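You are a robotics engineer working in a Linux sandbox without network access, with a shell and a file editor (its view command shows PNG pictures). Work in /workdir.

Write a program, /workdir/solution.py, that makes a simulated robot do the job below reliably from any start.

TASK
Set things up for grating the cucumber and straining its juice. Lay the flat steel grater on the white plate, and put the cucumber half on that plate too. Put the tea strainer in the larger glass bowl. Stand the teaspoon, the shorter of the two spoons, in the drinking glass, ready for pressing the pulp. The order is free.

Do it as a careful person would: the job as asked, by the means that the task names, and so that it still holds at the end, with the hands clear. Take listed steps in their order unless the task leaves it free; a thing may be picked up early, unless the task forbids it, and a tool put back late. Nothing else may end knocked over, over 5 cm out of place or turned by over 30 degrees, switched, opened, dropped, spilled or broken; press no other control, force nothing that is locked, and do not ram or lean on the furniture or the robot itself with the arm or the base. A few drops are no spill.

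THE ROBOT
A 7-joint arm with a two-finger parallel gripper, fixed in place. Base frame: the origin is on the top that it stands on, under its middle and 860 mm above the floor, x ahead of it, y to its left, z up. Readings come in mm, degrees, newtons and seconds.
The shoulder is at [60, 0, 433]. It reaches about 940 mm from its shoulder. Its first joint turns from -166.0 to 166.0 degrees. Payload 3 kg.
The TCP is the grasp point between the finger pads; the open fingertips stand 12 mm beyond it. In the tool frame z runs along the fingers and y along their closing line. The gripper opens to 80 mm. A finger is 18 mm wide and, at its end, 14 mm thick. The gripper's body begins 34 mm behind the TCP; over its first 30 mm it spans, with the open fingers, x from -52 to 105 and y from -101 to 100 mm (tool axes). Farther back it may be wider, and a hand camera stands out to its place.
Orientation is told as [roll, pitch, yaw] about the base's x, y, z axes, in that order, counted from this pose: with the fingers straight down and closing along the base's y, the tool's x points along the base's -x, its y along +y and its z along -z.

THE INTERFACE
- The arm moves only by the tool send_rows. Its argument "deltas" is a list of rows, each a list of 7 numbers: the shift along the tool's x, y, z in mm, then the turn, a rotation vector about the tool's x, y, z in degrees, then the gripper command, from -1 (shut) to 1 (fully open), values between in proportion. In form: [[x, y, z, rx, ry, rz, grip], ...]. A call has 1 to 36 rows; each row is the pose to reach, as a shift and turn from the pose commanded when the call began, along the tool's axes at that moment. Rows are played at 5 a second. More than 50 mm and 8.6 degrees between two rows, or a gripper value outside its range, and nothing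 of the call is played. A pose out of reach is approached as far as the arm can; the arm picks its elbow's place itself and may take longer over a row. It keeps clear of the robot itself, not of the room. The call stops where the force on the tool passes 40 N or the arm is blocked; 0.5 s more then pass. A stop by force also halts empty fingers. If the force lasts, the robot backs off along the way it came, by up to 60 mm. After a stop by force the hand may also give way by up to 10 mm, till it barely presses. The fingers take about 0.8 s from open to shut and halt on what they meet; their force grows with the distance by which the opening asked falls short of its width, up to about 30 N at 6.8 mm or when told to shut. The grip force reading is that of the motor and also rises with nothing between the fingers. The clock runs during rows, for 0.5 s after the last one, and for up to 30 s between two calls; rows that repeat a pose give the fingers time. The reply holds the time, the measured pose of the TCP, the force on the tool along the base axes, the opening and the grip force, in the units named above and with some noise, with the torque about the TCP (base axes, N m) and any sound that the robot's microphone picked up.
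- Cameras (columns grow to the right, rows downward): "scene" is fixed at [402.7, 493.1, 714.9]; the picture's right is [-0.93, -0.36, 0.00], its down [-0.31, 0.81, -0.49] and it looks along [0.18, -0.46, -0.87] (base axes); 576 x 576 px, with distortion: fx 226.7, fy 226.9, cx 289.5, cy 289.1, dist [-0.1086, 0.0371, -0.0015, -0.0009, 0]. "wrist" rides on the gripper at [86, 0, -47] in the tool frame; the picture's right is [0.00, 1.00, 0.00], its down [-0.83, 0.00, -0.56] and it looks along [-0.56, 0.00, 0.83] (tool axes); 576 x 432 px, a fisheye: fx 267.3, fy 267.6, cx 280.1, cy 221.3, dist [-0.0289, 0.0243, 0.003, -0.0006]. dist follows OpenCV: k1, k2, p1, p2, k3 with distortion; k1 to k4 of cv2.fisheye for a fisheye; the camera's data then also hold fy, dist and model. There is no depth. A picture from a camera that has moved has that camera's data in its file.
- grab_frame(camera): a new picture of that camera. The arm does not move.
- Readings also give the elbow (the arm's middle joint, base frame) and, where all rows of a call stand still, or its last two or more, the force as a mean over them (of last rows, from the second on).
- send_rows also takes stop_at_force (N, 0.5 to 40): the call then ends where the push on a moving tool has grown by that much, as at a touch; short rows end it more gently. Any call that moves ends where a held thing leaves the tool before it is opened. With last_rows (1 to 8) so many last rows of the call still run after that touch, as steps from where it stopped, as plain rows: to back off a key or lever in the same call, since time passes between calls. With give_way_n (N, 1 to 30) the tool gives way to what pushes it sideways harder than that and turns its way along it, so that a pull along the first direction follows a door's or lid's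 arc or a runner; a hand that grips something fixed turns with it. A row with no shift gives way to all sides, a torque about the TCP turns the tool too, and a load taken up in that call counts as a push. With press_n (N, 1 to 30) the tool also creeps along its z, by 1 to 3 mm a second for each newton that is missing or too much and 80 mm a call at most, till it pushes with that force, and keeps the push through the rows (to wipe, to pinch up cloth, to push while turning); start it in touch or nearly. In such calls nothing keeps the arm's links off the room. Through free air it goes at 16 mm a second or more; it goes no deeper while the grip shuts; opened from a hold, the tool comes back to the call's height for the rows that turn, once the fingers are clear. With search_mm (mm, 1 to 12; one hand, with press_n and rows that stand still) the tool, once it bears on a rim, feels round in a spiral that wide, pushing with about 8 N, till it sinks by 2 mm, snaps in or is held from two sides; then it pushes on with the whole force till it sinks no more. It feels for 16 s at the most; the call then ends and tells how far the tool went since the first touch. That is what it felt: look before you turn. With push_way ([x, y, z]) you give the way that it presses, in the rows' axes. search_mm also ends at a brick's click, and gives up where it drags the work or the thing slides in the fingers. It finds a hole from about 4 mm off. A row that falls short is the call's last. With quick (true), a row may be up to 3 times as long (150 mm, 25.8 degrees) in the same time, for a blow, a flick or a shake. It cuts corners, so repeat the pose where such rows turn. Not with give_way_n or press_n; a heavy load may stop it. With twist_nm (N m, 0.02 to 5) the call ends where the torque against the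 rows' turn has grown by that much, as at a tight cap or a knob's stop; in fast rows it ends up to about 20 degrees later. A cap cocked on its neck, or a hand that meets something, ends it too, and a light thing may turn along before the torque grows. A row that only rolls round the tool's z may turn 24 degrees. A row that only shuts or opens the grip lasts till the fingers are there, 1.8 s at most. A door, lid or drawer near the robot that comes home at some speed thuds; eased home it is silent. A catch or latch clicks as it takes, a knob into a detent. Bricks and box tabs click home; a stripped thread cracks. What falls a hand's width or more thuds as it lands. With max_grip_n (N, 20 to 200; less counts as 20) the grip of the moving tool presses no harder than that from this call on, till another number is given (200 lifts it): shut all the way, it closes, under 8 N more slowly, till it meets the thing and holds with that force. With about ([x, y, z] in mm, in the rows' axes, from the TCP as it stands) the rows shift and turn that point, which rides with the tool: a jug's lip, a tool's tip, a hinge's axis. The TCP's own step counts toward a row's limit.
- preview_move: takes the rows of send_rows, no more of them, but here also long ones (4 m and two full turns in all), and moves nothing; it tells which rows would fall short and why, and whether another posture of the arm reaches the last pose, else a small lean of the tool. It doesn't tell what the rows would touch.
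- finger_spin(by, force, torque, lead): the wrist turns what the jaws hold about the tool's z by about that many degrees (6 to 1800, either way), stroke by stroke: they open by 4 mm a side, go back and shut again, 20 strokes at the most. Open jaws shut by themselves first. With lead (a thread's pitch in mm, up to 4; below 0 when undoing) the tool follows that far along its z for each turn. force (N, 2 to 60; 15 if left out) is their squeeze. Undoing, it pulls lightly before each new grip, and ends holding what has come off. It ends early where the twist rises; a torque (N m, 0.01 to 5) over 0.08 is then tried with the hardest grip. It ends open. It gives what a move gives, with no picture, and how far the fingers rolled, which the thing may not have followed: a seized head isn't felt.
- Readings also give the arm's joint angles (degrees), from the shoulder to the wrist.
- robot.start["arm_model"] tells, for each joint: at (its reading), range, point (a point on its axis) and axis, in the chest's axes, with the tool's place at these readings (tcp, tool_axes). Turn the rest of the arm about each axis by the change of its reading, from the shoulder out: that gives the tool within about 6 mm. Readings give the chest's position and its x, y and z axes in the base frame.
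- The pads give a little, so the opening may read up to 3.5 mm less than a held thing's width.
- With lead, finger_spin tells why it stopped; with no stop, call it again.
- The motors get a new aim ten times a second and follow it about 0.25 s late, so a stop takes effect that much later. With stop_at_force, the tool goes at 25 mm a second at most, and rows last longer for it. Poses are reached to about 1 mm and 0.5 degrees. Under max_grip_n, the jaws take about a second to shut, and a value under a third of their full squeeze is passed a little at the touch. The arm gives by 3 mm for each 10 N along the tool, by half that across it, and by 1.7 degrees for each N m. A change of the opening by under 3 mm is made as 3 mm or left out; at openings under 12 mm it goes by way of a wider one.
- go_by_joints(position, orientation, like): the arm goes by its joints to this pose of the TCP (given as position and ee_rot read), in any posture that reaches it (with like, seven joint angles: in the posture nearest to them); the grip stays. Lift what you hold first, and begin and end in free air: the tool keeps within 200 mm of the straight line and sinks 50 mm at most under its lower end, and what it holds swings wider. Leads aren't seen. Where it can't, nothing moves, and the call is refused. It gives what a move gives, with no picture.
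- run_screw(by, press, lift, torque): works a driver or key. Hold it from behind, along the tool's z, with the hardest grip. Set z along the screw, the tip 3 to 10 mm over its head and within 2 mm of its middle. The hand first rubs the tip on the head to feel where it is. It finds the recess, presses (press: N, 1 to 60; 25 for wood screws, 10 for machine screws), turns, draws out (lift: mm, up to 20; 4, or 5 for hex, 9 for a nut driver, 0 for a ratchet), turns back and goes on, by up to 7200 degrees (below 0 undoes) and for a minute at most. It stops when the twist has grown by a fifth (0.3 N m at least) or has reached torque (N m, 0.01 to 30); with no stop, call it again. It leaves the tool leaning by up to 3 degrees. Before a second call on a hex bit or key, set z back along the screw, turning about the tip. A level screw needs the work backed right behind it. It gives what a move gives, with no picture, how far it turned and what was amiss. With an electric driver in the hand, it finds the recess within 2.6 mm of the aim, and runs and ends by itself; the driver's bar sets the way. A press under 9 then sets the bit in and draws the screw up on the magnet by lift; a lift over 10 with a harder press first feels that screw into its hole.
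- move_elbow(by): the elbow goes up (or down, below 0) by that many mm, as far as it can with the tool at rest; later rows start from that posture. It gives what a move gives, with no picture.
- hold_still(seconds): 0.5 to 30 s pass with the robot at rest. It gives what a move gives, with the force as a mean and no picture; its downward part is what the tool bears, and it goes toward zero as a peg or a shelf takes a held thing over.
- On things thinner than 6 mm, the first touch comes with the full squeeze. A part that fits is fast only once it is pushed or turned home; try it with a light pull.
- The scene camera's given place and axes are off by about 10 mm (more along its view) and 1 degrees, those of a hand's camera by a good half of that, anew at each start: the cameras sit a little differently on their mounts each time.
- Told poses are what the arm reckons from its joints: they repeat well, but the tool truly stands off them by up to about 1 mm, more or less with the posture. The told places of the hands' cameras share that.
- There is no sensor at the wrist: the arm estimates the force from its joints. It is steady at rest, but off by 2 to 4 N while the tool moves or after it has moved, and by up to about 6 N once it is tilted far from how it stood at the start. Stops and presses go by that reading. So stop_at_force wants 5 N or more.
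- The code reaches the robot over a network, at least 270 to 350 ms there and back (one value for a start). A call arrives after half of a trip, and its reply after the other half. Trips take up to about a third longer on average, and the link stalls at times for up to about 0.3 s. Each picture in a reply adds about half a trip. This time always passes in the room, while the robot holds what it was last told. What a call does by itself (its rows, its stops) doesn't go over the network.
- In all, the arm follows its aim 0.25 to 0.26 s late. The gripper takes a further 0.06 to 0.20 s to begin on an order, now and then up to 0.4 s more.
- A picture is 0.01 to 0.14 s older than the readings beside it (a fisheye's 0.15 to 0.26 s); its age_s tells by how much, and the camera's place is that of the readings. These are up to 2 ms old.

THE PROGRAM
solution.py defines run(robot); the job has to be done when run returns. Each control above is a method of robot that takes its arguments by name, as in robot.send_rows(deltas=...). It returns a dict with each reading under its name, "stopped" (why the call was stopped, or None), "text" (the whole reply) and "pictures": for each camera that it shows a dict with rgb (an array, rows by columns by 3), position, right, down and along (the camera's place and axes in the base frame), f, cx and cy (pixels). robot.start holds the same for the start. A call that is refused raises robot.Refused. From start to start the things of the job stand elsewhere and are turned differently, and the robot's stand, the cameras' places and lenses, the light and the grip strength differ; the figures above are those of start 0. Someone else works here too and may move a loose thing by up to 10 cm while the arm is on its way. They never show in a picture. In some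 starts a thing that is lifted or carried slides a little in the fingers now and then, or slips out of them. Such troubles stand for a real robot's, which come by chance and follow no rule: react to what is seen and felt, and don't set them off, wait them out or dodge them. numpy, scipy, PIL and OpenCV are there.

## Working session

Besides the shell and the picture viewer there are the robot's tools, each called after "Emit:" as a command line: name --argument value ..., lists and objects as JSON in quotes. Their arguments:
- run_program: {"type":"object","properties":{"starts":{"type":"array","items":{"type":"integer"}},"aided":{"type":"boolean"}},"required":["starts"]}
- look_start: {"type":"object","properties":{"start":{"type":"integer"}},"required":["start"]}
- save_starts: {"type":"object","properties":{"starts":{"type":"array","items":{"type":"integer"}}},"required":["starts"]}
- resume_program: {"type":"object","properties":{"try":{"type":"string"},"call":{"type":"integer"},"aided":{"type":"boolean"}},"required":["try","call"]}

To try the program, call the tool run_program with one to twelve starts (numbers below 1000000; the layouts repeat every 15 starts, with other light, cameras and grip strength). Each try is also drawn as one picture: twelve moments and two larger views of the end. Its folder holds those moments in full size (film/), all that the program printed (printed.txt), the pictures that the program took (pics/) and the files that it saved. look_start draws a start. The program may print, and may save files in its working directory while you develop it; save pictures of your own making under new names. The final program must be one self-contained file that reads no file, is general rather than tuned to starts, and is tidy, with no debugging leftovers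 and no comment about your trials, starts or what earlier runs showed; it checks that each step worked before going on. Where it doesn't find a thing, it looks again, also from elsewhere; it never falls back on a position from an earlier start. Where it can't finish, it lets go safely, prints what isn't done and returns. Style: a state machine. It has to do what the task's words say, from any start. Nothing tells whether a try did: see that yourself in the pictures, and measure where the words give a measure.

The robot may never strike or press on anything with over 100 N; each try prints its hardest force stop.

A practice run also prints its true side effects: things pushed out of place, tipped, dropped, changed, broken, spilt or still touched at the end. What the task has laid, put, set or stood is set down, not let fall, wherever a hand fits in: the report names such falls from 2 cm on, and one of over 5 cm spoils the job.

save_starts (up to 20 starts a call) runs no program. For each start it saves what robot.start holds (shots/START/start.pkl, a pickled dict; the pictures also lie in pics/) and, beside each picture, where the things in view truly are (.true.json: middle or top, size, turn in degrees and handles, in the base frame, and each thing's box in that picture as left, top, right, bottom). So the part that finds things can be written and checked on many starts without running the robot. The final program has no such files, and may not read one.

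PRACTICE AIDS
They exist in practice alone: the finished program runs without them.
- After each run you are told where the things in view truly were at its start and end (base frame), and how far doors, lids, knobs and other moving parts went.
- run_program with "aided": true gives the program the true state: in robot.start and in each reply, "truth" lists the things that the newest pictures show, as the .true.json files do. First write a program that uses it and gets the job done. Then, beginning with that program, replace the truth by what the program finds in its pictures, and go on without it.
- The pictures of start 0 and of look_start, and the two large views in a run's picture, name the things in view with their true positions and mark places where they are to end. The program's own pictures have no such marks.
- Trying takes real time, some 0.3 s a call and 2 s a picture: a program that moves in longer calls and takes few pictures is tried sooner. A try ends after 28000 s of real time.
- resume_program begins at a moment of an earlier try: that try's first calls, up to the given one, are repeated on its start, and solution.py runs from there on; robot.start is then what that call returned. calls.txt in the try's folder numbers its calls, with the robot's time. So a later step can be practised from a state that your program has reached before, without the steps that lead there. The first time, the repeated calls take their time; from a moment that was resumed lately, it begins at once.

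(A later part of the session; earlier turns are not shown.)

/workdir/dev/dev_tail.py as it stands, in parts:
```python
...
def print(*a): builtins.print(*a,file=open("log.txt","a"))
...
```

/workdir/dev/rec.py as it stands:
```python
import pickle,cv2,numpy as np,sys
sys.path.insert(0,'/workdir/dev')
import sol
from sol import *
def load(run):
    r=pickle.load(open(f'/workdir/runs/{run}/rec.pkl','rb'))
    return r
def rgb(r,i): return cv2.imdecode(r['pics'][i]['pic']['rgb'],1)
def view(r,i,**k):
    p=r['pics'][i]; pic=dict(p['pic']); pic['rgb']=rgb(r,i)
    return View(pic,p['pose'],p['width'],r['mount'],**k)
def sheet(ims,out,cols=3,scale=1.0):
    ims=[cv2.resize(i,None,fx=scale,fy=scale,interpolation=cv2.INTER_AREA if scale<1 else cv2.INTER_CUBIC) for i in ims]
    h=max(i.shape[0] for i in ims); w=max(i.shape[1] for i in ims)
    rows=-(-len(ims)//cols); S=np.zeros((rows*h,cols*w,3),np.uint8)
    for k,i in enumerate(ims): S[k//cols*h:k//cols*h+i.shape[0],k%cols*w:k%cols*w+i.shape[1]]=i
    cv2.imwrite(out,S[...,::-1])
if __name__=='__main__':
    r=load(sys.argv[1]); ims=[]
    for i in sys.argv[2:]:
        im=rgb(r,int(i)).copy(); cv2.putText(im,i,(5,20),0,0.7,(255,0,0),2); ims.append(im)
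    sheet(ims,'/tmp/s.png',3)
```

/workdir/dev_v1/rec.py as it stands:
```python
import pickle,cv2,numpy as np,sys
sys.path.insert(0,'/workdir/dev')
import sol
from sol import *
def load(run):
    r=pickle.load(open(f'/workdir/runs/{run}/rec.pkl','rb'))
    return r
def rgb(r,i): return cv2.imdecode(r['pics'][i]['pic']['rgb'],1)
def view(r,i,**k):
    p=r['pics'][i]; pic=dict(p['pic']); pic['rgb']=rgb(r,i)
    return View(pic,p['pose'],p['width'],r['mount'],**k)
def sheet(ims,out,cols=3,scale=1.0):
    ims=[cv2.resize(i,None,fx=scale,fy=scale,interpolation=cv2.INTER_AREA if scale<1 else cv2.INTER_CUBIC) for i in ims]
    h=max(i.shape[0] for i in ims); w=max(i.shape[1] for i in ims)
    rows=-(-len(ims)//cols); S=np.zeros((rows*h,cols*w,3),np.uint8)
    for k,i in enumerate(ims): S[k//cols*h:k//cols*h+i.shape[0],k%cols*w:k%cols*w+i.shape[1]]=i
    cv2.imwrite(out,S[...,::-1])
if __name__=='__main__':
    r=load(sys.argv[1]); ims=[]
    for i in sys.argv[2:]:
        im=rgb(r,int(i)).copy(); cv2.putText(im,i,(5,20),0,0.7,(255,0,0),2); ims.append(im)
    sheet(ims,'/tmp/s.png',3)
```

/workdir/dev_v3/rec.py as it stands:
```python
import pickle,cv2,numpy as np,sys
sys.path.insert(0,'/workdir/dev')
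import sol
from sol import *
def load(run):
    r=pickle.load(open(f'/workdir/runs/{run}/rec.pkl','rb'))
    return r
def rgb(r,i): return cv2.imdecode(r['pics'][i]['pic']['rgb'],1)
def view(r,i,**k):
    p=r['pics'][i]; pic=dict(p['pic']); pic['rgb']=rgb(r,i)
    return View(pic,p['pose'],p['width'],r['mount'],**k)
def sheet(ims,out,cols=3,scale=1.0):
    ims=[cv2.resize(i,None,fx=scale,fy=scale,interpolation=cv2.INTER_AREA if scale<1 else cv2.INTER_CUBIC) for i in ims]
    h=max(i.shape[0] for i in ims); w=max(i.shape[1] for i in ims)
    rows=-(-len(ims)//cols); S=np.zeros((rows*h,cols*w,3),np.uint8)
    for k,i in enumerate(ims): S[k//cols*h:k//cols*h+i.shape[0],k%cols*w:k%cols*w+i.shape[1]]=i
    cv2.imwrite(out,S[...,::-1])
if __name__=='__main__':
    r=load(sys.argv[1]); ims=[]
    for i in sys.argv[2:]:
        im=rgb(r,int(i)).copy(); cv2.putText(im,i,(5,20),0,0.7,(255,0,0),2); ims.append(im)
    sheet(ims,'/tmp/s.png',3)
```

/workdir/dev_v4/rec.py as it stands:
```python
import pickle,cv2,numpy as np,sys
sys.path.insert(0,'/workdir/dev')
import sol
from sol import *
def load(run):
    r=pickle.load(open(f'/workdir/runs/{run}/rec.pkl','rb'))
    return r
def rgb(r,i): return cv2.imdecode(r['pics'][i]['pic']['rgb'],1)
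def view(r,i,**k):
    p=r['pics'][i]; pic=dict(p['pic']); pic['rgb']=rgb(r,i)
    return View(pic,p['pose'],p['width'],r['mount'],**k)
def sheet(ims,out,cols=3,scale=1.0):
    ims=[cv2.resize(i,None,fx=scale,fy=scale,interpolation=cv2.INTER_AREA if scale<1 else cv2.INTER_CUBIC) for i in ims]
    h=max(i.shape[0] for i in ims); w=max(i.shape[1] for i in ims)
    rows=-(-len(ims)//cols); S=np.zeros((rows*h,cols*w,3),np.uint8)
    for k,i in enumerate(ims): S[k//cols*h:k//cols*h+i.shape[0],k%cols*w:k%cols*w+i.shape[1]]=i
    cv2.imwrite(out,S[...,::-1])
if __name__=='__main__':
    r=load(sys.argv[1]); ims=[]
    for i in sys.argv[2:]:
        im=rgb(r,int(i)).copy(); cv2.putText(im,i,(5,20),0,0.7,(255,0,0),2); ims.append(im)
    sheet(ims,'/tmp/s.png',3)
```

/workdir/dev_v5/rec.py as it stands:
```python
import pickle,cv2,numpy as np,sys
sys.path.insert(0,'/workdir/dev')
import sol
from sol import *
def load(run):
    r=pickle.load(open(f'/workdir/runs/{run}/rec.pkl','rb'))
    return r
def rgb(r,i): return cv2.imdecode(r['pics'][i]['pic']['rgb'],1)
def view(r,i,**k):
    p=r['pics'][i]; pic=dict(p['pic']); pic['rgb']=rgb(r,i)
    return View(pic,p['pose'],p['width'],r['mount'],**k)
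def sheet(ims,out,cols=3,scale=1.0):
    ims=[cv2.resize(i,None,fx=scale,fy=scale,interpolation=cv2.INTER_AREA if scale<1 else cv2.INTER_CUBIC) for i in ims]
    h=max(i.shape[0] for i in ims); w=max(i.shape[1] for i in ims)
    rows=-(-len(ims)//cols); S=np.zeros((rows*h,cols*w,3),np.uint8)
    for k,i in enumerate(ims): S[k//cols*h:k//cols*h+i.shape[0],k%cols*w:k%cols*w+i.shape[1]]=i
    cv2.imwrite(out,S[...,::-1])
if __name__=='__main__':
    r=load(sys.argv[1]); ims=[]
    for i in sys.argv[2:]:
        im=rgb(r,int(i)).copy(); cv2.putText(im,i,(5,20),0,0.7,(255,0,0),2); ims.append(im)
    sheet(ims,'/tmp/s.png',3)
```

Emit:
resume_program --try "021_start48" --call 175 --aided true

```text
start 48: the program ran to its end; ended at 387 s after 1 calls; force stops 0; side effects: grater was dropped, not set down; picture: runs/022_start48/film.png
truly, at the start (base frame, mm): grater middle [859.0, -102.0, 2.0], turned 87.0 degrees; plate middle [498.0, 227.0, 11.0], turned -73.0 degrees; cucumber half middle [559.0, -41.0, 19.0], turned -135.0 degrees; tea strainer middle [334.0, -39.0, 24.0], turned -51.0 degrees; large glass bowl middle [236.0, 454.0, 35.0], turned -104.0 degrees; teaspoon middle [706.0, 106.0, 7.0], turned 99.0 degrees; tumbler middle [703.0, 396.0, 46.0], turned -104.0 degrees; small glass bowl middle [250.0, 155.0, 24.0], turned 0.0 degrees
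truly, at the end (base frame, mm): grater middle [500.0, 303.0, 18.0], turned 135.0 degrees; plate middle [453.0, 286.0, 11.0], turned -74.0 degrees; cucumber half middle [574.0, -55.0, 20.0], turned -131.0 degrees; tea strainer middle [334.0, -39.0, 24.0], turned -51.0 degrees; large glass bowl middle [236.0, 454.0, 35.0], turned -104.0 degrees; teaspoon middle [707.0, 95.0, 7.0], turned 120.0 degrees; tumbler middle [703.0, 396.0, 46.0], turned -104.0 degrees; rose water bottle middle [450.0, 515.0, 74.0], turned 8.0 degrees; small glass bowl middle [250.0, 155.0, 24.0], turned 0.0 degrees; lid middle [570.0, 520.0, 86.0], turned -6.0 degrees; gram flour jar middle [570.0, 520.0, 45.0], turned -6.0 degrees; lid middle [685.0, 530.0, 86.0], turned -6.0 degrees; brown sugar jar middle [685.0, 530.0, 45.0], turned -6.0 degrees
```

Emit:
resume_program --try "021_start48" --call 62 --aided true

```text
start 48: the program ran to its end; ended at 134 s after 1 calls; force stops 0; side effects: grater was dropped, not set down; grater was let fall 11 cm into its place; picture: runs/023_start48/film.png
truly, at the start (base frame, mm): grater middle [859.0, -102.0, 2.0], turned 87.0 degrees; plate middle [498.0, 227.0, 11.0], turned -73.0 degrees; cucumber half middle [559.0, -41.0, 19.0], turned -135.0 degrees; tea strainer middle [334.0, -39.0, 24.0], turned -51.0 degrees; large glass bowl middle [236.0, 454.0, 35.0], turned -104.0 degrees; teaspoon middle [706.0, 106.0, 7.0], turned 99.0 degrees; tumbler middle [703.0, 396.0, 46.0], turned -104.0 degrees; small glass bowl middle [250.0, 155.0, 24.0], turned 0.0 degrees
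truly, at the end (base frame, mm): grater middle [753.0, 190.0, 2.0], turned 56.0 degrees; plate middle [498.0, 227.0, 11.0], turned -73.0 degrees; cucumber half middle [559.0, -41.0, 19.0], turned -135.0 degrees; tea strainer middle [334.0, -39.0, 24.0], turned -51.0 degrees; large glass bowl middle [236.0, 454.0, 35.0], turned -104.0 degrees; teaspoon middle [705.0, 101.0, 7.0], turned 118.0 degrees; tumbler middle [703.0, 396.0, 46.0], turned -104.0 degrees; small glass bowl middle [250.0, 155.0, 24.0], turned 0.0 degrees; rose water bottle middle [450.0, 515.0, 74.0], turned 8.0 degrees; lid middle [570.0, 520.0, 86.0], turned -6.0 degrees; gram flour jar middle [570.0, 520.0, 45.0], turned -6.0 degrees; lid middle [685.0, 530.0, 86.0], turned -6.0 degrees; brown sugar jar middle [685.0, 530.0, 45.0], turned -6.0 degrees
```

Emit:
resume_program --try "021_start48" --call 104 --aided true

```text
start 48: the program ran to its end; ended at 236 s after 1 calls; force stops 0; side effects: grater was dropped, not set down; grater was let fall 11 cm into its place; picture: runs/024_start48/film.png
truly, at the start (base frame, mm): grater middle [859.0, -102.0, 2.0], turned 87.0 degrees; plate middle [498.0, 227.0, 11.0], turned -73.0 degrees; cucumber half middle [559.0, -41.0, 19.0], turned -135.0 degrees; tea strainer middle [334.0, -39.0, 24.0], turned -51.0 degrees; large glass bowl middle [236.0, 454.0, 35.0], turned -104.0 degrees; teaspoon middle [706.0, 106.0, 7.0], turned 99.0 degrees; tumbler middle [703.0, 396.0, 46.0], turned -104.0 degrees; small glass bowl middle [250.0, 155.0, 24.0], turned 0.0 degrees
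truly, at the end (base frame, mm): grater middle [680.0, 65.0, 4.0], turned 64.0 degrees; plate middle [498.0, 227.0, 11.0], turned -73.0 degrees; cucumber half middle [559.0, -41.0, 19.0], turned -135.0 degrees; tea strainer middle [334.0, -39.0, 24.0], turned -51.0 degrees; large glass bowl middle [236.0, 454.0, 35.0], turned -104.0 degrees; teaspoon middle [705.0, 100.0, 7.0], turned 118.0 degrees; tumbler middle [703.0, 396.0, 46.0], turned -104.0 degrees; spoon middle [885.0, 175.0, 9.0], turned 93.0 degrees; mask brush middle [946.0, 156.0, 4.0], turned 98.0 degrees; lid middle [685.0, 530.0, 86.0], turned -6.0 degrees; lid middle [570.0, 520.0, 86.0], turned -6.0 degrees; brown sugar jar middle [685.0, 530.0, 45.0], turned -6.0 degrees; gram flour jar middle [570.0, 520.0, 45.0], turned -6.0 degrees; lid middle [450.0, 515.0, 144.0], turned 8.0 degrees; dip dish middle [990.0, 395.0, 15.0], turned 0.0 degrees; honey jar middle [880.0, 515.0, 48.0], turned 10.0 degrees
```

```bash
cd /workdir/dev && cat s4_things.py; sed -n 1,75p s3_sight.py
```

```text
# ---------------------------------------------------------------- fitting shapes to pictures

ALL_FREEDOMS = ("x", "y", "z", "yaw", "pitch", "roll")


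@dataclass
class Pattern:
    """Weighted points, with directions, at which a thing shows in one kind of map (see View.field)."""
    points: np.ndarray
    directions: np.ndarray
    weights: np.ndarray
    kind: str

    def __add__(self, other):
        return Pattern(np.vstack([self.points, other.points]), np.vstack([self.directions, other.directions]),
                       np.r_[self.weights, other.weights], self.kind)

    def moved(self, matrix):
        return Pattern(apply(matrix, self.points), self.directions @ matrix[:3, :3].T, self.weights, self.kind)

    def mirrored(self):
        return self + self.moved(np.diag([1.0, -1, 1, 1]))

    def shares(self):
        return (self.weights / self.weights[self.weights > 0].sum()).astype(np.float32)

    def reach(self):
        return length(self.points[:, :2]).max()

    def responses(self, points, directions, view):
        """What the view shows at rows of points with their directions, and for each point 1 if it is in sight."""
        spots, seen = view.project(points)
        response = sample(view.field(self.kind, length(points.mean((0, 1)) - view.place)), spots)
        if self.kind == "edges":
            step = view.project(points + directions)[0] - spots + 1e-6
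            response = np.minimum((response * step.conj() / step).real, 1.0)
        return response, seen

    def snapped(self, pose, view):
        """The points that the view shows clearly, each moved sideways onto the very edge that it shows there."""
        placed, offsets = self.moved(pose), np.linspace(-4, 4, 33)[:, None]
        sideways = np.cross(placed.directions, placed.points - view.place)
        points = placed.points + offsets[..., None] * sideways / length(sideways)[:, None]
        response, seen = self.responses(points, placed.directions, view)
        response = response * seen * (1 - (offsets / 6) ** 2)
        clear = np.nonzero(response.max(0) > 0.4)[0]
        return Pattern(points[response.argmax(0)[clear], clear], placed.directions[clear], self.weights[clear],
                       self.kind).moved(np.linalg.inv(pose))

    def scores(self, poses, views):
        """How well the pattern fits the views at each of the poses, from 0 to 1."""
        points = apply(poses, self.points).astype(np.float32)
        directions = (self.directions @ np.swapaxes(poses[:, :3, :3], 1, 2)).astype(np.float32)
        found, total = 0, 0.05
        for view in views:
            response, seen = self.responses(points, directions, view)
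            weight = seen * view.weight(points)
            found, total = found + weight * response, total + weight
        shown = (total > 0.06) @ np.maximum(self.shares(), 0)
        return (found / total) @ self.shares() / np.minimum(shown + 0.25, 1).clip(0.7)

    def refine(self, pose, views, freedoms=("x", "y", "yaw"), span=3.0, about=None):
        """The best fitting pose near the given one, and its score. The freedoms count in the frame about."""
        about = frame(pose[:3, 3], heading(pose[:2, 0])) if about is None else about
        steps = dict.fromkeys(ALL_FREEDOMS, np.zeros(3 ** len(freedoms)))
        steps.update(zip(freedoms, combinations(*[(0, -1, 1)] * len(freedoms))))
        shifts = np.column_stack([steps["x"], steps["y"], steps["z"]])
        turns = np.degrees([steps["yaw"], steps["pitch"], 3 * steps["roll"]]) / self.reach()
        while span > 0.3:
            poses = about @ frame(span * shifts, *(span * turns)) @ np.linalg.inv(about) @ pose
            score = self.scores(poses, views)
            pose, span = poses[score.argmax()], span * (0.75 if score.argmax() else 0.5)
        return pose, float(score.max())


def line(corners, weight=1.0, spacing=5.0, kind="edges"):
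    corners = np.array(corners, float)
    run = np.r_[0, np.cumsum(length(np.diff(corners, axis=0)))]
    stops = np.linspace(0, run[-1], max(2, round(run[-1] / spacing) + 1))
    ends = np.column_stack([np.interp(stops, run, c) for c in corners.T])
    steps = np.diff(ends, axis=0)
    return Pattern(ends[:-1] + steps / 2, steps / length(steps)[:, None], np.full(len(steps), weight), kind)


def oval(middle, half_length, half_width, weight=1.0, count=40, pitch=0.0, kind="edges"):
    angles, size = np.arange(count) * 360 / count, (half_length, half_width, 0)
    steps = unit(angles + 90) * size
    flat = Pattern(unit(angles) * size, steps / length(steps)[:, None], np.full(count, weight), kind)
    return flat.moved(frame(middle, pitch=pitch))


def ring(radius, height, weight=1.0, count=48, kind="edges"):
    return oval((0, 0, height), radius, radius, weight, count, kind=kind)


def best_views(views, place, count=5):
    return sorted(views, key=lambda view: -float(view.weight(place) * view.project(place[None])[1][0]))[:count]


class Chart:
    """What several views show over a patch of the table, merged on a grid, level by level."""
    STEP, LEVEL, BORDER = 2.0, 8.0, 100

    def __init__(self, views, pose, half):
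        self.views, self.yaw = views, heading(pose[:2, 0])
        self.grid = level_grid(pose, half, self.STEP)
        self.layers = {}

    def layer(self, kind, level):
        if (kind, level) not in self.layers:
            if len(self.layers) > 20:
                del self.layers[next(iter(self.layers))]
            height = (level + 0.5) * self.LEVEL
            grid = self.grid + np.float32([0, 0, height])
            found, total = np.zeros(grid.shape[:2], np.complex64), np.full(grid.shape[:2], 0.15, np.float32)
            for view in self.views:
                rows, columns = np.nonzero(view.project(grid[::16, ::16])[1] * view.weight(grid[::16, ::16]) > 0.04)
                if len(rows) < 2:
                    continue
                part = np.s_[max(16 * rows.min() - 16, 0):16 * rows.max() + 16,
                             max(16 * columns.min() - 16, 0):16 * columns.max() + 16]
                spots, seen = view.project(grid[part])
                response = sample(view.field(kind, 0.7 * max(view.place[2] - height, 50)), spots)
                if kind == "edges":
                    edges, (down, right), response = response, np.gradient(spots), 0
                    for way in np.exp(1j * np.radians([0, 60, 120])).astype(np.complex64):
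                        step = right * way.real + down * way.imag + 1e-6
                        response = response + np.minimum((edges * step.conj() / step).real, 1.0) * (way * way / 1.5)
                weight = seen * view.weight(grid[part])
                found[part] += weight * response
                total[part] += weight
            found /= total
            self.layers[kind, level] = [np.pad(part, self.BORDER) for part in (found.real, found.imag)]
        return self.layers[kind, level]

    def search(self, pattern, is_round, count):
        """The poses on the table at which the pattern fits best, clear of the robot's foot."""
        rows, columns = self.grid.shape[:2]
        best, best_yaw = np.zeros((rows, columns), np.float32), np.zeros((rows, columns), np.float32)
        for yaw in [0] if is_round else np.arange(0, 360, np.degrees(4 / pattern.reach())):
            turned, score = pattern.moved(frame(yaw=yaw)), np.zeros_like(best)
            doubled = unit(2 * heading(turned.directions) * (pattern.kind == "edges"))[:, :2]
            cells = np.column_stack([np.round(turned.points[:, :2] / self.STEP) + self.BORDER,
                                     np.maximum(turned.points[:, 2], 0) // self.LEVEL]).astype(int)
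            for (column, row, level), factors in zip(cells.tolist(), (doubled * pattern.shares()[:, None]).tolist()):
                for layer, factor in zip(self.layer(pattern.kind, level), factors):
                    cv2.scaleAdd(layer[row:row + rows, column:column + columns], factor, score, score)
            best_yaw[score > best] = yaw
            best = np.maximum(best, score)
        best[length(self.grid) < FOOT_RADIUS + (pattern.reach() if is_round else 10)] = 0
        poses = []
        for _ in range(count):
            row, column = np.unravel_index(best.argmax(), best.shape)
            poses.append(frame(self.grid[row, column], self.yaw + best_yaw[row, column]))
            cv2.circle(best, (int(column), int(row)), 5, 0, -1)
        return poses


def true_mount(mount, views, things):
    """Tilts the camera about the fingertips, which it has right already, till the views agree best on the things."""
    pivot = frame(apply(np.linalg.inv(CAMERA @ mount), [PAD_CORNER * (1, 0, 1)])[0])
    chosen = [(thing, best_views(views, thing.pose[:3, 3], 6)) for thing in things]

    def agreement(candidate):
        for view in views:
            view.pose = view.told @ candidate
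        return sum(thing.outline.refine(thing.pose, near, span=2.0)[1] for thing, near in chosen)

    for step in (0.4, 0.3, 0.15):
        tilts = frame((0, 0, 0), 0, *(step * combinations((0, -1, 1), (0, -1, 1))))
        mount = max(mount @ pivot @ tilts @ np.linalg.inv(pivot), key=agreement)
    agreement(mount)
    return mount


# ---------------------------------------------------------------- pictures

CAMERA = frame([86, 0, -47], yaw=90, roll=-34.25)       # the wrist camera in the tool frame, as told
PAD_CORNER = np.array([9.0, 49.3, 9.0])                 # outer tip corner of a dark pad, fingers open


def blur(image, sigma):
    if np.iscomplexobj(image):
        return blur(image.real, sigma) + 1j * blur(image.imag, sigma)
    return cv2.GaussianBlur(np.ascontiguousarray(image, np.float32), (0, 0), sigma)


def sample(image, spots):
    """The values of a real or complex image at pixel places given as column + 1j * row."""
    if np.iscomplexobj(image):
        return sample(image[..., None].view(np.float32), spots).view(np.complex64)[..., 0]
    places = np.ascontiguousarray(spots, np.complex64).reshape(-1, spots.shape[-1], 1).view(np.float32)
    return cv2.remap(image, places, None, cv2.INTER_LINEAR).reshape(spots.shape + image.shape[2:])


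def level_grid(pose, half, step, height=0.0):
    """Points of a level rectangle round a pose, as rows along its x axis."""
    xs, ys = (np.arange(-(h // step), h // step + 1) * step for h in half)
    return apply(pose, np.stack(np.broadcast_arrays(xs, ys[:, None], height), -1)).astype(np.float32)


class View:
    """A picture of the wrist camera, with that camera's pose and the parts that the hand hides."""

    def __init__(self, picture, tool, opening, mount):
        self.picture, self.tool, self.opening = picture, tool, opening
        self.told = frame(picture["position"])
        self.told[:3, :3] = Rotation.from_matrix(
            np.column_stack([picture["right"], picture["down"], picture["along"]])).as_matrix()
        self.rgb = np.asarray(picture["rgb"])
        self.set_mount(mount)

    def gray(self):
        return self.rgb.mean(-1, dtype=np.float32)

    def set_mount(self, mount):
        self.pose = self.told @ mount
        self.place = self.pose[:3, 3]
        self.open_part = np.zeros(self.rgb.shape[:2], np.uint8)
        self.open_part[4:390, 4:-4] = 1
        balls = np.vstack([finger_balls(self.opening), HAND_BALLS[HAND_BALLS[:, 0] == 9]])
        middles = apply(self.tool, balls[:, :3])
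        sizes = 1.3 * self.picture["f"] * balls[:, 3] / length(middles - self.place) + 6
        for spot, size in zip(self.project(middles)[0], sizes):
            cv2.circle(self.open_part, (int(spot.real), int(spot.imag)), int(size), 0, -1)

    def hide(self, balls):
        """Leaves out the part of the picture that a held thing covers, given balls round it in the tool frame."""
        corners = np.vstack([balls[:, :3] + np.outer(balls[:, 3] + 3, way) for way in np.r_[np.eye(3), -np.eye(3)]])
        spots = self.project(apply(self.tool, corners))[0]
        cv2.fillConvexPoly(self.open_part, cv2.convexHull(np.int32(np.column_stack([spots.real, spots.imag]))), 0)

    def project(self, points, pose=None):
        """Pixel places of the points, and for each 1 if it is in sight, else 0."""
        pose = (self.pose if pose is None else pose).astype(points.dtype)
        local = (points - pose[:3, 3]) @ pose[:3, :3]
        aside = np.hypot(local[..., 0], local[..., 1]) + 1e-6
        angle = np.arctan2(aside, local[..., 2])
        lens = self.picture
        bent = np.minimum(angle, 1.5)
        scale = bent * np.polyval(np.float32([*lens["dist"][3::-1], 1]), bent * bent) / aside
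        spots = lens["cx"] + lens["f"] * scale * local[..., 0] + 1j * (lens["cy"] + lens["fy"] * scale * local[..., 1])
        return spots, sample(self.open_part, spots) * (angle < 1.02)

    def field(self, kind, distance):
        """A map of the picture, at a scale that suits things so far away.

        "green" and "pink" tell how much a pixel has that colour, "busy" how much sharp detail lies round it,
```

```bash
cd /workdir/runs && for d in 011_* 012_* 013_* 019_* 020_* 021_*; do awk -v d=$d '/^== /{st=$2; th=$3} /^== LIFT/{n[th]++; t0=$NF} /left the tool/{print d, st, th, $2, $(NF-4),$(NF-3),$(NF-2), "w",$NF} END{s=""; for(k in n) s=s" "k":"n[k]; print d, "   lifts", s}' $d/log.txt; done 2>/dev/null
```

```text
011_start16 GRASP tea send_rows [403.3, -61.4, 81.9] w 0.0
011_start16    lifts 
011_start17 GRASP grater send_rows [467.9, -428.0, 52.3] w 0.0
011_start17 CARRY grater go_by_joints [406.4, -269.8, 105.4] w 16.1
011_start17    lifts 
011_start18    lifts 
011_start20 PLACE grater send_rows [192.9, -497.7, 64.6] w 45.3
011_start20 PLACE grater off is now the w one
011_start20 SIGHT teaspoon go_by_joints [389.5, -505.2, 158.4] w 0.0
011_start20    lifts 
011_start23    lifts 
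012_start30    lifts  cucumber:2 grater:2 teaspoon:2 tea:3
012_start31    lifts  cucumber:2 grater:3 teaspoon:1 tea:4
012_start32 LIFT tea send_rows [315, -21, 95] w 0.0
012_start32    lifts  cucumber:2 grater:2 teaspoon:2 tea:4
012_start33    lifts  cucumber:2 grater:2 teaspoon:2 tea:2
012_start34 SIGHT tea go_by_joints [402, -207, 118] w 0.0
012_start34 LIFT teaspoon send_rows [621, -311, 86] w 0.0
012_start34    lifts  cucumber:2 grater:2 teaspoon:3 tea:3
013_start31    lifts  cucumber:2 grater:2 teaspoon:1 tea:2
013_start35 LIFT grater send_rows [10, -800, 63] w 0.0
013_start35 CARRY grater go_by_joints [119, -763, 162] w 9.6
013_start35 CARRY grater go_by_joints [277, -617, 82] w 20.3
013_start35 CARRY grater send_rows [277, -617, 81] w 0.0
013_start35    lifts  cucumber:2 grater:5 teaspoon:2 tea:3
013_start36 LIFT grater send_rows [504, 394, 69] w 0.0
013_start36    lifts  cucumber:2 grater:3 teaspoon:1 tea:1
013_start37 LIFT grater send_rows [699, 20, 70] w 23.0
013_start37 LIFT grater send_rows [730, 58, 94] w 0.0
013_start37    lifts  cucumber:2 grater:4 teaspoon:1 tea:2
013_start38 LIFT teaspoon send_rows [839, 195, 77] w 0.0
013_start38    lifts  cucumber:2 teaspoon:5 tea:2
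019_start39    lifts  cucumber:1 grater:1 teaspoon:1 tea:1
019_start40 CARRY grater go_by_joints [300, -176, 207] w 15.7
019_start40 CARRY grater go_by_joints [299, -285, 104] w 27.3
019_start40    lifts  cucumber:1 grater:3 teaspoon:1 tea:3
019_start41 LOWER grater send_rows [573, 109, 57] w 54.1
019_start41    lifts  cucumber:1 grater:2 teaspoon:1 tea:1
019_start42    lifts  cucumber:1 grater:1 teaspoon:2 tea:2
019_start43    lifts  cucumber:1 grater:1 teaspoon:1 tea:1
020_start38 LIFT tea send_rows [272, -50, 82] w 0.0
020_start38    lifts  cucumber:1 grater:1 teaspoon:1 tea:2
021_start45 LIFT grater send_rows [640, 245, 68] w 0.0
021_start45 LIFT grater send_rows [638, 243, 76] w 0.0
021_start45 LIFT grater send_rows [635, 246, 67] w 0.0
021_start45 LIFT tea send_rows [430, 234, 100] w 0.0
021_start45    lifts  cucumber:1 grater:10 teaspoon:2 tea:3
021_start47    lifts  cucumber:1 grater:2
021_start48 SIGHT grater go_by_joints [739, 116, 134] w 11.6
021_start48 SIGHT grater go_by_joints [520, -2, 121] w 7.1
021_start48    lifts  cucumber:2 grater:4 teaspoon:3 tea:4
021_start49 LIFT grater send_rows [523, -259, 61] w 3.4
021_start49 SIGHT grater go_by_joints [557, -277, 174] w 15.5
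021_start49 SIGHT grater go_by_joints [568, -59, 166] w 6.3
021_start49    lifts  cucumber:2 grater:5 teaspoon:1 tea:4
021_start59    lifts  cucumber:2 grater:2 teaspoon:3 tea:2
```

```bash
cd /workdir/runs && for d in 019_start40 013_start35 021_start59 021_start49; do echo "## $d"; grep -e 'left the tool' -e 'practice' -e '== CHECK grater' -e '== LOCATE cuc' -e '== LIFT grater' $d/log.txt | cut -c1-110 | head -14; done; cat ../dev/s2_space.py
```

```text
## 019_start40
== LIFT grater call 99 t 200
   !! go_by_joints call 103 the held thing left the tool [300, -176, 207] w 15.7
== LIFT grater call 133 t 302
   !! go_by_joints call 139 the held thing left the tool [299, -285, 104] w 27.3
== LIFT grater call 166 t 373
== CHECK grater call 178 t 396
== LOCATE cucumber half call 183 t 402
== CHECK grater call 365 t 805
## 013_start35
== LIFT grater call 66 t 134
   !! send_rows call 67 stopped in row 5: the held thing left the tool [10, -800, 63] w 0.0
== LIFT grater call 93 t 190
   !! go_by_joints call 96 the held thing left the tool [119, -763, 162] w 9.6
== LIFT grater call 126 t 270
   !! go_by_joints call 129 the held thing left the tool [277, -617, 82] w 20.3
   !! send_rows call 130 stopped in row 1: the held thing left the tool [277, -617, 81] w 0.0
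== LIFT grater call 155 t 328
   !! go_by_joints call 159 practice drop [28, -435, 93] w 0.0
== LIFT grater call 185 t 391
== CHECK grater call 194 t 410
== LOCATE cucumber half call 199 t 417
   !! go_by_joints call 223 practice drop [307, -529, 130] w 0.0
== LOCATE cucumber half call 225 t 471
## 021_start59
== LIFT grater call 58 t 111
   !! go_by_joints call 62 practice drop [602, 343, 107] w 0.0
== LIFT grater call 86 t 179
== CHECK grater call 97 t 201
== LOCATE cucumber half call 102 t 207
   !! go_by_joints call 125 practice drop [687, 28, 64] w 0.0
== LOCATE cucumber half call 128 t 253
   !! go_by_joints call 190 practice drop [428, 212, 151] w 0.0
   !! go_by_joints call 254 practice drop [782, 271, 130] w 0.0
== CHECK grater call 328 t 688
## 021_start49
== LIFT grater call 58 t 120
   !! send_rows call 65 practice drop [516, -207, 54] w 0.0
== LIFT grater call 92 t 212
   !! send_rows call 93 stopped in row 4: the held thing left the tool [523, -259, 61] w 3.4
== LIFT grater call 120 t 289
   !! go_by_joints call 123 the held thing left the tool [557, -277, 174] w 15.5
== LIFT grater call 149 t 354
   !! go_by_joints call 153 the held thing left the tool [568, -59, 166] w 6.3
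== LIFT grater call 179 t 433
== CHECK grater call 192 t 459
== LOCATE cucumber half call 197 t 465
   !! go_by_joints call 220 practice drop [354, -373, 101] w 0.0
== LOCATE cucumber half call 222 t 513
   !! go_by_joints call 290 practice drop [430, -370, 149] w 0.0


# ---------------------------------------------------------------- free space

TABLE_HALF = np.array([750.0, 400.0])       # in the table's frame, y points to the wall
FLAT_THINGS = 20.0                          # always kept clear for things that are not looked for
TALL_THINGS = 95.0                          # kept clear in free moves with an empty hand
NO_LOAD = np.zeros((0, 4))


@dataclass
class Block:
    """A box in a frame, its upright edges rounded by a radius; with no size but the radius it is a cylinder."""
    pose: np.ndarray
    half: tuple
    heights: tuple
    margin: float
    radius: float = 0.0

    def distance(self, points):
        local = (points - self.pose[:3, 3]) @ self.pose[:3, :3]
        x, y = abs(local[..., 0]) - self.half[0], abs(local[..., 1]) - self.half[1]
        side = np.hypot(np.maximum(x, 0), np.maximum(y, 0)) + np.minimum(np.maximum(x, y), 0) - self.radius
        over = np.maximum(local[..., 2] - self.heights[1], self.heights[0] - local[..., 2])
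        outside = np.hypot(np.maximum(side, 0), np.maximum(over, 0))
        return outside + np.minimum(np.maximum(side, over), 0) - self.margin


@dataclass
class Vessel:
    """A hollow round thing, given by the line of its inner wall as (radius, height) points."""
    middle: np.ndarray
    profile: tuple
    margin: float

    def distance(self, points):
        spot = length(points[..., :2] - self.middle[:2]) + 1j * points[..., 2]
        corners = [complex(*corner) for corner in self.profile]
        gaps = [abs(spot - a - np.clip(((spot - a) / (b - a)).real, 0, 1) * (b - a))
                for a, b in zip(corners, corners[1:])]
        return np.min(gaps, axis=0) - self.margin


def block(pose, xs, ys, heights, margin):
    return Block(pose @ frame([np.mean(xs), np.mean(ys), 0]), (np.ptp(xs) / 2, np.ptp(ys) / 2), heights, margin)


def post(place, radius, top, margin):
    return Block(frame([place[0], place[1], 0]), (0, 0), (-50, top), margin, radius)


FOOT_RADIUS = 138.0
STAND = [block(frame(), (-190, 147), (-130, 216), (68, 103), 7), post((0, 0), FOOT_RADIUS, 70, 7),
         post((-155, 170), 32, 1300, 20)]
COLUMN = [post(SHOULDER, 85, 490, 15), block(frame(), (-95, 110), (-95, 95), (100, 220), 15)]
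OVERHEAD = block(frame(), (-2000, 2000), (-2000, 2000), (235, 2000), 0)     # a load is carried lower than this


def furniture(table):
    """The wall with its shelf and brackets, and what stands beyond the table's two ends."""
    return [block(table, (-2000, 2000), (412, 900), (-900, 2000), 15),
            block(table, (-700, 400), (224, 450), (545, 800), 22),
            *[block(table, (x - 30, x + 65), ys, (low, 560), 22)
              for x in (-540, 220) for ys, low in (((370, 450), 355), ((320, 450), 440), ((250, 450), 500))],
            block(table, (-1500, -770), (-230, 450), (-900, 330), 15),
            block(table, (770, 1500), (-230, 450), (-900, 280), 15)]


def table_edges(table):
    x, y = TABLE_HALF
    return [block(table, xs, ys, (-900, 0), 60) for xs, ys in
            (((-2000, -x), (-2000, 2000)), ((x, 2000), (-2000, 2000)), ((-2000, 2000), (-2000, -y)))]


def clearance(obstacles, middles, radii):
    """The least free distance of balls of shape (..., n, 3) from the obstacles."""
    least = np.full(middles.shape[:-2], np.inf)
    for obstacle in obstacles if len(radii) else ():
        least = np.minimum(least, (obstacle.distance(middles) - radii).min(-1))
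    return least


@dataclass
class Space:
    """The obstacles of a move, the opening of the fingers, and balls round what they hold (tool frame).

    Zones are regions in which things may stand. In short moves at the work, fingers and load may enter them,
    and the load may touch the vessels. Berths are regions that only free moves go round. Clutter is what
    the middle of a load is not carried over, as long as there is another way.
    """
    obstacles: list
    zones: list = field(default_factory=list)
    berths: list = field(default_factory=list)
    vessels: list = field(default_factory=list)
    clutter: list = field(default_factory=list)
    opening: float = FULL_OPENING
    load: np.ndarray = field(default_factory=NO_LOAD.copy)

    def hand_room(self, poses):
        """Free distance round the hand. Fingers and load may come down to the table, the rest may not."""
        balls = np.vstack([HAND_BALLS, finger_balls(self.opening), self.load])
        middles = apply(poses, balls[:, :3])
        body, hand = middles[..., :len(HAND_BALLS), :], slice(len(balls) - len(self.load))
        return np.minimum.reduce([clearance(self.obstacles + STAND + COLUMN, middles, balls[:, 3]),
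                                  clearance(self.vessels, middles[..., hand, :], balls[hand, 3]),
                                  clearance(self.zones, body, HAND_BALLS[:, 3]),
                                  (body[..., 2] - HAND_BALLS[:, 3]).min(-1) - FLAT_THINGS])

    def load_room(self, obstacles, poses):
        return clearance(obstacles, apply(poses, self.load[:, :3]), self.load[:, 3])

    def clutter_room(self, regions, poses):
        middle = self.load[:, :3].sum(0, keepdims=True) / max(len(self.load), 1)
        return clearance(regions, apply(poses, middle), np.array([25.0]))

    def floor(self, places):
        """The height of what lies under the places: the floor of a vessel, or the table."""
        heights = np.zeros(len(places))
        for vessel in self.vessels:
            heights[length(places[:, :2] - vessel.middle[:2]) < vessel.profile[-1][0]] = vessel.profile[0][1]
        return heights

    def arm_room(self, joints):
        middles, radii = arm_balls(link_frames(joints))
        outer = slice(-len(LINK_BALLS[4]) - len(LINK_BALLS[5]), None)
        return np.minimum.reduce([clearance(self.obstacles + self.zones + self.vessels + STAND, middles, radii),
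                                  clearance(COLUMN, middles[..., outer, :], radii[outer]),
                                  (middles[..., 2] - radii).min(-1) - FLAT_THINGS])

    def travel_room(self, joints):
        """Free distances for free moves, in columns: from obstacles, zones, berths, things on the table, clutter."""
        poses, balls = tool_pose(joints), np.vstack([HAND_BALLS, finger_balls(self.opening), self.load])
        middles, radii = apply(poses, balls[:, :3]), balls[:, 3]
        return np.stack([np.minimum(clearance(self.obstacles + STAND + COLUMN, middles, radii), self.arm_room(joints)),
                         clearance(self.zones, middles, radii), clearance(self.berths, middles, radii),
                         (middles[..., 2] - radii).min(-1) - (FLAT_THINGS if len(self.load) else TALL_THINGS),
                         self.clutter_room(self.clutter, poses)], -1)

    def way_from(self, joints, poses):
        """The posture at the end of a free way along the poses, or None."""
        way = follow(joints, poses)
        if way is None or min(self.hand_room(poses).min(), self.arm_room(way).min()) < 0:
            return None
        return way[-1]

    def best_postures(self, poses, near, tries=10):
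        """For each pose its cheapest free posture and the cost of that, which is infinite if there is none."""
        best, costs = np.zeros((len(poses), 7)), np.full(len(poses), np.inf)
        index, joints = postures(poses)
        cost = awkwardness(joints) + 0.3 * length(joints - near) / 90
        order = np.lexsort((cost, index))
        rank = np.arange(len(order)) - np.searchsorted(index[order], index[order])
        order = order[(rank % 2 == 0) & (rank < 2 * tries)]
        index, joints = index[order], joints[order]
        room = self.arm_room(joints)
        cost = np.where(room > 0, cost[order] + np.maximum(0, 1 - room / 30) ** 2, np.inf)
        order = np.argsort(-cost)
        best[index[order]], costs[index[order]] = joints[order], cost[order]
        return best, costs

    def route(self, start, goal, margin=15.0):
        """Postures that lead from start to goal by straight, free legs in joint space, or None."""
        ends = np.array([start, goal])
        end_room, end_places = np.minimum(self.travel_room(ends), margin) - 2, tool_pose(ends)[:, :3, 3]

        def free(joints):
            away = length(tool_pose(joints)[:, None, :3, 3] - end_places)[..., None]
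            return (self.travel_room(joints) > np.minimum(margin, (end_room + 0.1 * away).min(1))).all(-1)

        rng = np.random.default_rng(0)
        for count, spread in ((0, 0), (150, 12), (400, 30)):
            vias = start + rng.random((count, 1)) * (goal - start) + rng.normal(0, spread, (count, 7))
            vias = vias[within_limits(vias)]
            nodes = np.vstack([ends, vias[free(vias)] if count else vias])
            places = tool_pose(nodes)[:, :3, 3]
            costs = length(nodes[:, None] - nodes) + 0.2 * length(places[:, None] - places) + 20
            proven = set()
            for _ in range(1 + count):
                before = dijkstra(costs, indices=0, return_predecessors=True)[1]
                if before[1] < 0:
                    break
                path = [1]
                while path[0] != 0:
                    path.insert(0, before[path[0]])
                for a, b in zip(path, path[1:]):
                    if (a, b) not in proven:
                        steps = int(abs(nodes[a] - nodes[b]).max() / 1.5) + 2
                        if not free(np.linspace(nodes[a], nodes[b], steps)).all():
                            costs[a, b] = costs[b, a] = 0
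                            break
                        proven.add((a, b))
                else:
                    return nodes[path[1:]]
        return None


# ---------------------------------------------------------------- driving the arm

class Trouble(Exception):
    """A step did not come off."""


class Arm:
    """Moves the robot and keeps its newest reading and the pose that it was last told."""

    def __init__(self, robot):
        self.robot = robot
        self.grip = 1.0
        self.take(robot.start)

    def take(self, reading, told=None):
        """Notes a reply; tells whether the tool got to the pose that it was told."""
        self.reading = reading
        roll, pitch, yaw = reading["ee_rot"]
        self.pose = frame(reading["position"], yaw, pitch, roll) @ DOWN
        self.joints = np.array(reading["joint angles"], float)
        self.width = reading["width"]
        distance, angle = pose_gap(self.pose, self.pose if told is None else told)
        arrived = not reading["stopped"] and distance < 4.0 and angle < 2.0
        self.told = told if arrived and told is not None else self.pose
        return arrived

    def play(self, poses, **options):
        """Plays the poses as rows; tells whether all of them were reached."""
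        for first in range(0, len(poses), 36):
            part = np.array(poses[first:first + 36])
            steps = np.linalg.inv(self.told) @ part
            rows = np.column_stack([steps[:, :3, 3], Rotation.from_matrix(steps[:, :3, :3]).as_rotvec(degrees=True),
                                    np.full(len(part), self.grip)])
            if not self.take(self.robot.send_rows(deltas=rows.tolist(), **options), part[-1]):
                return False
        return True

    def glide(self, *goals, step=20.0, **options):
        """Goes straight from goal to goal, by so many mm a row."""
        return self.play(through([self.told, *goals], step), **options)

    def set_opening(self, opening, **options):
        self.grip = 2 * opening / FULL_OPENING - 1
        return self.play([self.told] * 3, **options)

    def held_width(self):
        """The width of what the shut fingers hold. After a stop they are given time to finish closing."""
        if self.reading["stopped"]:
            self.set_opening(0)
        return self.width

    def swing(self, goal, space, splits=2):
        """Goes straight in joint space, in pieces short enough for the tool to keep near each chord.

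        A piece that is refused is halved, and in the end played as rows.
        """
        way = np.linspace(self.joints, goal, 21)
        poses = tool_pose(way)
        places = poses[:, :3, 3]
        bulge = length(places - np.linspace(places[0], places[-1], 21)).max()
        if bulge > 120 or places[:, 2].min() < min(places[0, 2], places[-1, 2]) - 30:
            return self.swing(way[10], space, splits) and self.swing(goal, space, splits)
        angles = Rotation.from_matrix((poses[-1] @ DOWN)[:3, :3]).as_euler("xyz", degrees=True)
        try:
            return self.take(self.robot.go_by_joints(position=places[-1].tolist(), orientation=angles.tolist(),
                                                     like=way[-1].tolist()), poses[-1])
        except self.robot.Refused:
            note("refused", splits, self.joints, way[-1], places[0], places[-1])
            if splits:
                return self.swing(way[10], space, splits - 1) and self.swing(goal, space, splits - 1)
        rows = through([self.told, *poses[4::4]], 25)
        return space.way_from(self.joints, rows) is not None and self.play(rows)

    def travel(self, goal, space):
        """Goes to a posture by a free way; tells whether it got there."""
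        ends = tool_pose([self.joints, goal])
        clutter = [region for region in space.clutter if space.clutter_room([region], ends).min() > -20]
        for shrink in (0, 45, 2000) if clutter else (0,):
            regions = [replace(region, margin=region.margin - shrink) for region in clutter]
            route = replace(space, clutter=regions).route(self.joints, goal)
            note("route", shrink, route, space)
            if route is not None:
                return all(self.swing(posture, space) for posture in route)
        return False
```

Emit:
resume_program --try "019_start40" --call 106 --aided true

```text
start 40: the program ran to its end; ended at 223 s after 1 calls; force stops 0; side effects: grater was dropped, not set down; grater was let fall 21 cm into its place; picture: runs/025_start40/film.png
truly, at the start (base frame, mm): grater middle [-32.0, -473.0, 2.0], turned 1.0 degrees; plate middle [271.0, -56.0, 11.0], turned 12.0 degrees; cucumber half middle [-82.0, -229.0, 19.0], turned 73.0 degrees; tea strainer middle [78.0, 272.0, 24.0], turned 9.0 degrees; large glass bowl middle [563.0, 161.0, 35.0], turned -156.0 degrees; teaspoon middle [280.0, -346.0, 7.0], turned 74.0 degrees; tumbler middle [413.0, -343.0, 46.0], turned 64.0 degrees; coffee jar middle [594.0, 108.0, 617.0], turned -63.0 degrees; oil dropper bottle middle [606.0, 10.0, 610.0], turned -100.0 degrees; oil dropper bottle middle [606.0, -50.0, 610.0], turned -94.0 degrees; lid middle [594.0, 108.0, 659.0], turned -63.0 degrees; green clay jar middle [641.0, 218.0, 617.0], turned -105.0 degrees; lid middle [600.0, -29.0, 144.0], turned -82.0 degrees; clay mask jar middle [606.0, -140.0, 595.0], turned -88.0 degrees; oats jar middle [618.0, 295.0, 617.0], turned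 -32.0 degrees; lid middle [618.0, 295.0, 659.0], turned -32.0 degrees
truly, at the end (base frame, mm): grater middle [479.0, -114.0, 2.0], turned -43.0 degrees; plate middle [271.0, -56.0, 11.0], turned 12.0 degrees; cucumber half middle [-82.0, -229.0, 19.0], turned 73.0 degrees; tea strainer middle [78.0, 272.0, 24.0], turned 9.0 degrees; large glass bowl middle [563.0, 161.0, 35.0], turned -156.0 degrees; teaspoon middle [280.0, -346.0, 7.0], turned 74.0 degrees; tumbler middle [413.0, -343.0, 46.0], turned 64.0 degrees; lid middle [605.0, -149.0, 86.0], turned -96.0 degrees; lid middle [600.0, -29.0, 144.0], turned -82.0 degrees; spoon middle [260.0, -464.0, 9.0], turned 3.0 degrees; lid middle [615.0, -264.0, 86.0], turned -96.0 degrees; gram flour jar middle [605.0, -149.0, 45.0], turned -96.0 degrees; rose water bottle middle [600.0, -29.0, 74.0], turned -82.0 degrees; brown sugar jar middle [615.0, -264.0, 45.0], turned -96.0 degrees; small glass bowl middle [240.0, 171.0, 24.0], turned -90.0 degrees; mask brush middle [240.0, -525.0, 4.0], turned 8.0 degrees
truly, parts that move: kitchen scale tare button slides from 0 (shut) to 2 (open) mm: -0 at the start, -0 to -0 on the way, -0 at the end; dial turns from 0 (shut) to 355 (open) degrees: 0 at the start, 0 to 0 on the way, 0 at the end; kettle switch turns from 0 (shut) to 14 (open) degrees: 0 at the start, 0 to 0 on the way, 0 at the end; kettle lid turns from 0 (shut) to 82 (open) degrees: -0 at the start, -0 to -0 on the way, -0 at the end
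```

```bash
cd /workdir/dev && python - <<'E'
from rec import *
for run,calls in (('021_start48',(57,125,157)),('021_start49',(122,151,181)),('019_start40',(102,137))):
    r=load(run)
    for i,p in enumerate(r['pics']):
        if any(c-3<=p['call']<=c+1 for c in calls):
            t=[t for t in p['truth'] if t['name']=='grater']
            if t:
                t=t[0]; loc=np.linalg.inv(p['pose'])@np.r_[t['centre'],1]
                print(run,i,p['call'],np.round(p['pose'][:3,3]),p['width'],'grater in tool',np.round(loc[:3],1),t.get('tilt'),t.get('size'))
E
python rec.py 021_start48 22 23 45
```

```text
021_start48 22 55 [ 826. -101.   15.] 64.3 grater in tool [28.5 -1.9 20.6] 0 [69.0, 249.0, 6.0]
021_start48 23 57 [ 814. -100.   98.] 64.3 grater in tool [28.5 -1.4 20.9] 0 [69.0, 249.0, 6.0]
021_start48 45 124 [455.  58.  91.] 64.3 grater in tool [34.9  0.8  9.7] 5 [69.0, 249.0, 6.0]
021_start48 55 155 [488.  -6.  12.] 63.9 grater in tool [68.4 -2.  10.1] 0 [69.0, 249.0, 6.0]
021_start48 56 157 [487.  -6.  96.] 63.9 grater in tool [68.2 -1.5  9.5] 0 [69.0, 249.0, 6.0]
021_start49 41 120 [ 521. -259.   17.] 63.9 grater in tool [31.3  0.3 10.5] 10 [69.0, 249.0, 6.0]
021_start49 42 122 [ 519. -262.   99.] 63.9 grater in tool [31.1 -0.4  9.6] 10 [69.0, 249.0, 6.0]
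021_start49 50 149 [ 631. -343.   15.] 63.5 grater in tool [98.1  0.8 37.3] 177 [69.0, 249.0, 6.0]
021_start49 51 151 [ 640. -347.   98.] 63.5 grater in tool [98.7  1.3 37.6] 177 [69.0, 249.0, 6.0]
021_start49 59 179 [516. -20.  27.] 64.1 grater in tool [65.6  0.4 21. ] 0 [69.0, 249.0, 6.0]
021_start49 60 181 [525. -12. 112.] 64.1 grater in tool [65.3  0.4 21.1] 0 [69.0, 249.0, 6.0]
019_start40 36 99 [   1. -327.   15.] 64.1 grater in tool [-65.6   0.7 -16.5] 0 [69.0, 249.0, 6.0]
019_start40 37 101 [  -0. -345.   98.] 64.1 grater in tool [-65.6   0.5 -16.8] 0 [69.0, 249.0, 6.0]
019_start40 49 135 [ 425. -170.   98.] 64.1 grater in tool [62.   0.9 29.7] 180 [69.0, 249.0, 6.0]
019_start40 50 138 [ 217. -157.  179.] 64.1 grater in tool [61.5  0.8 29.8] 137 [69.0, 249.0, 6.0]
```

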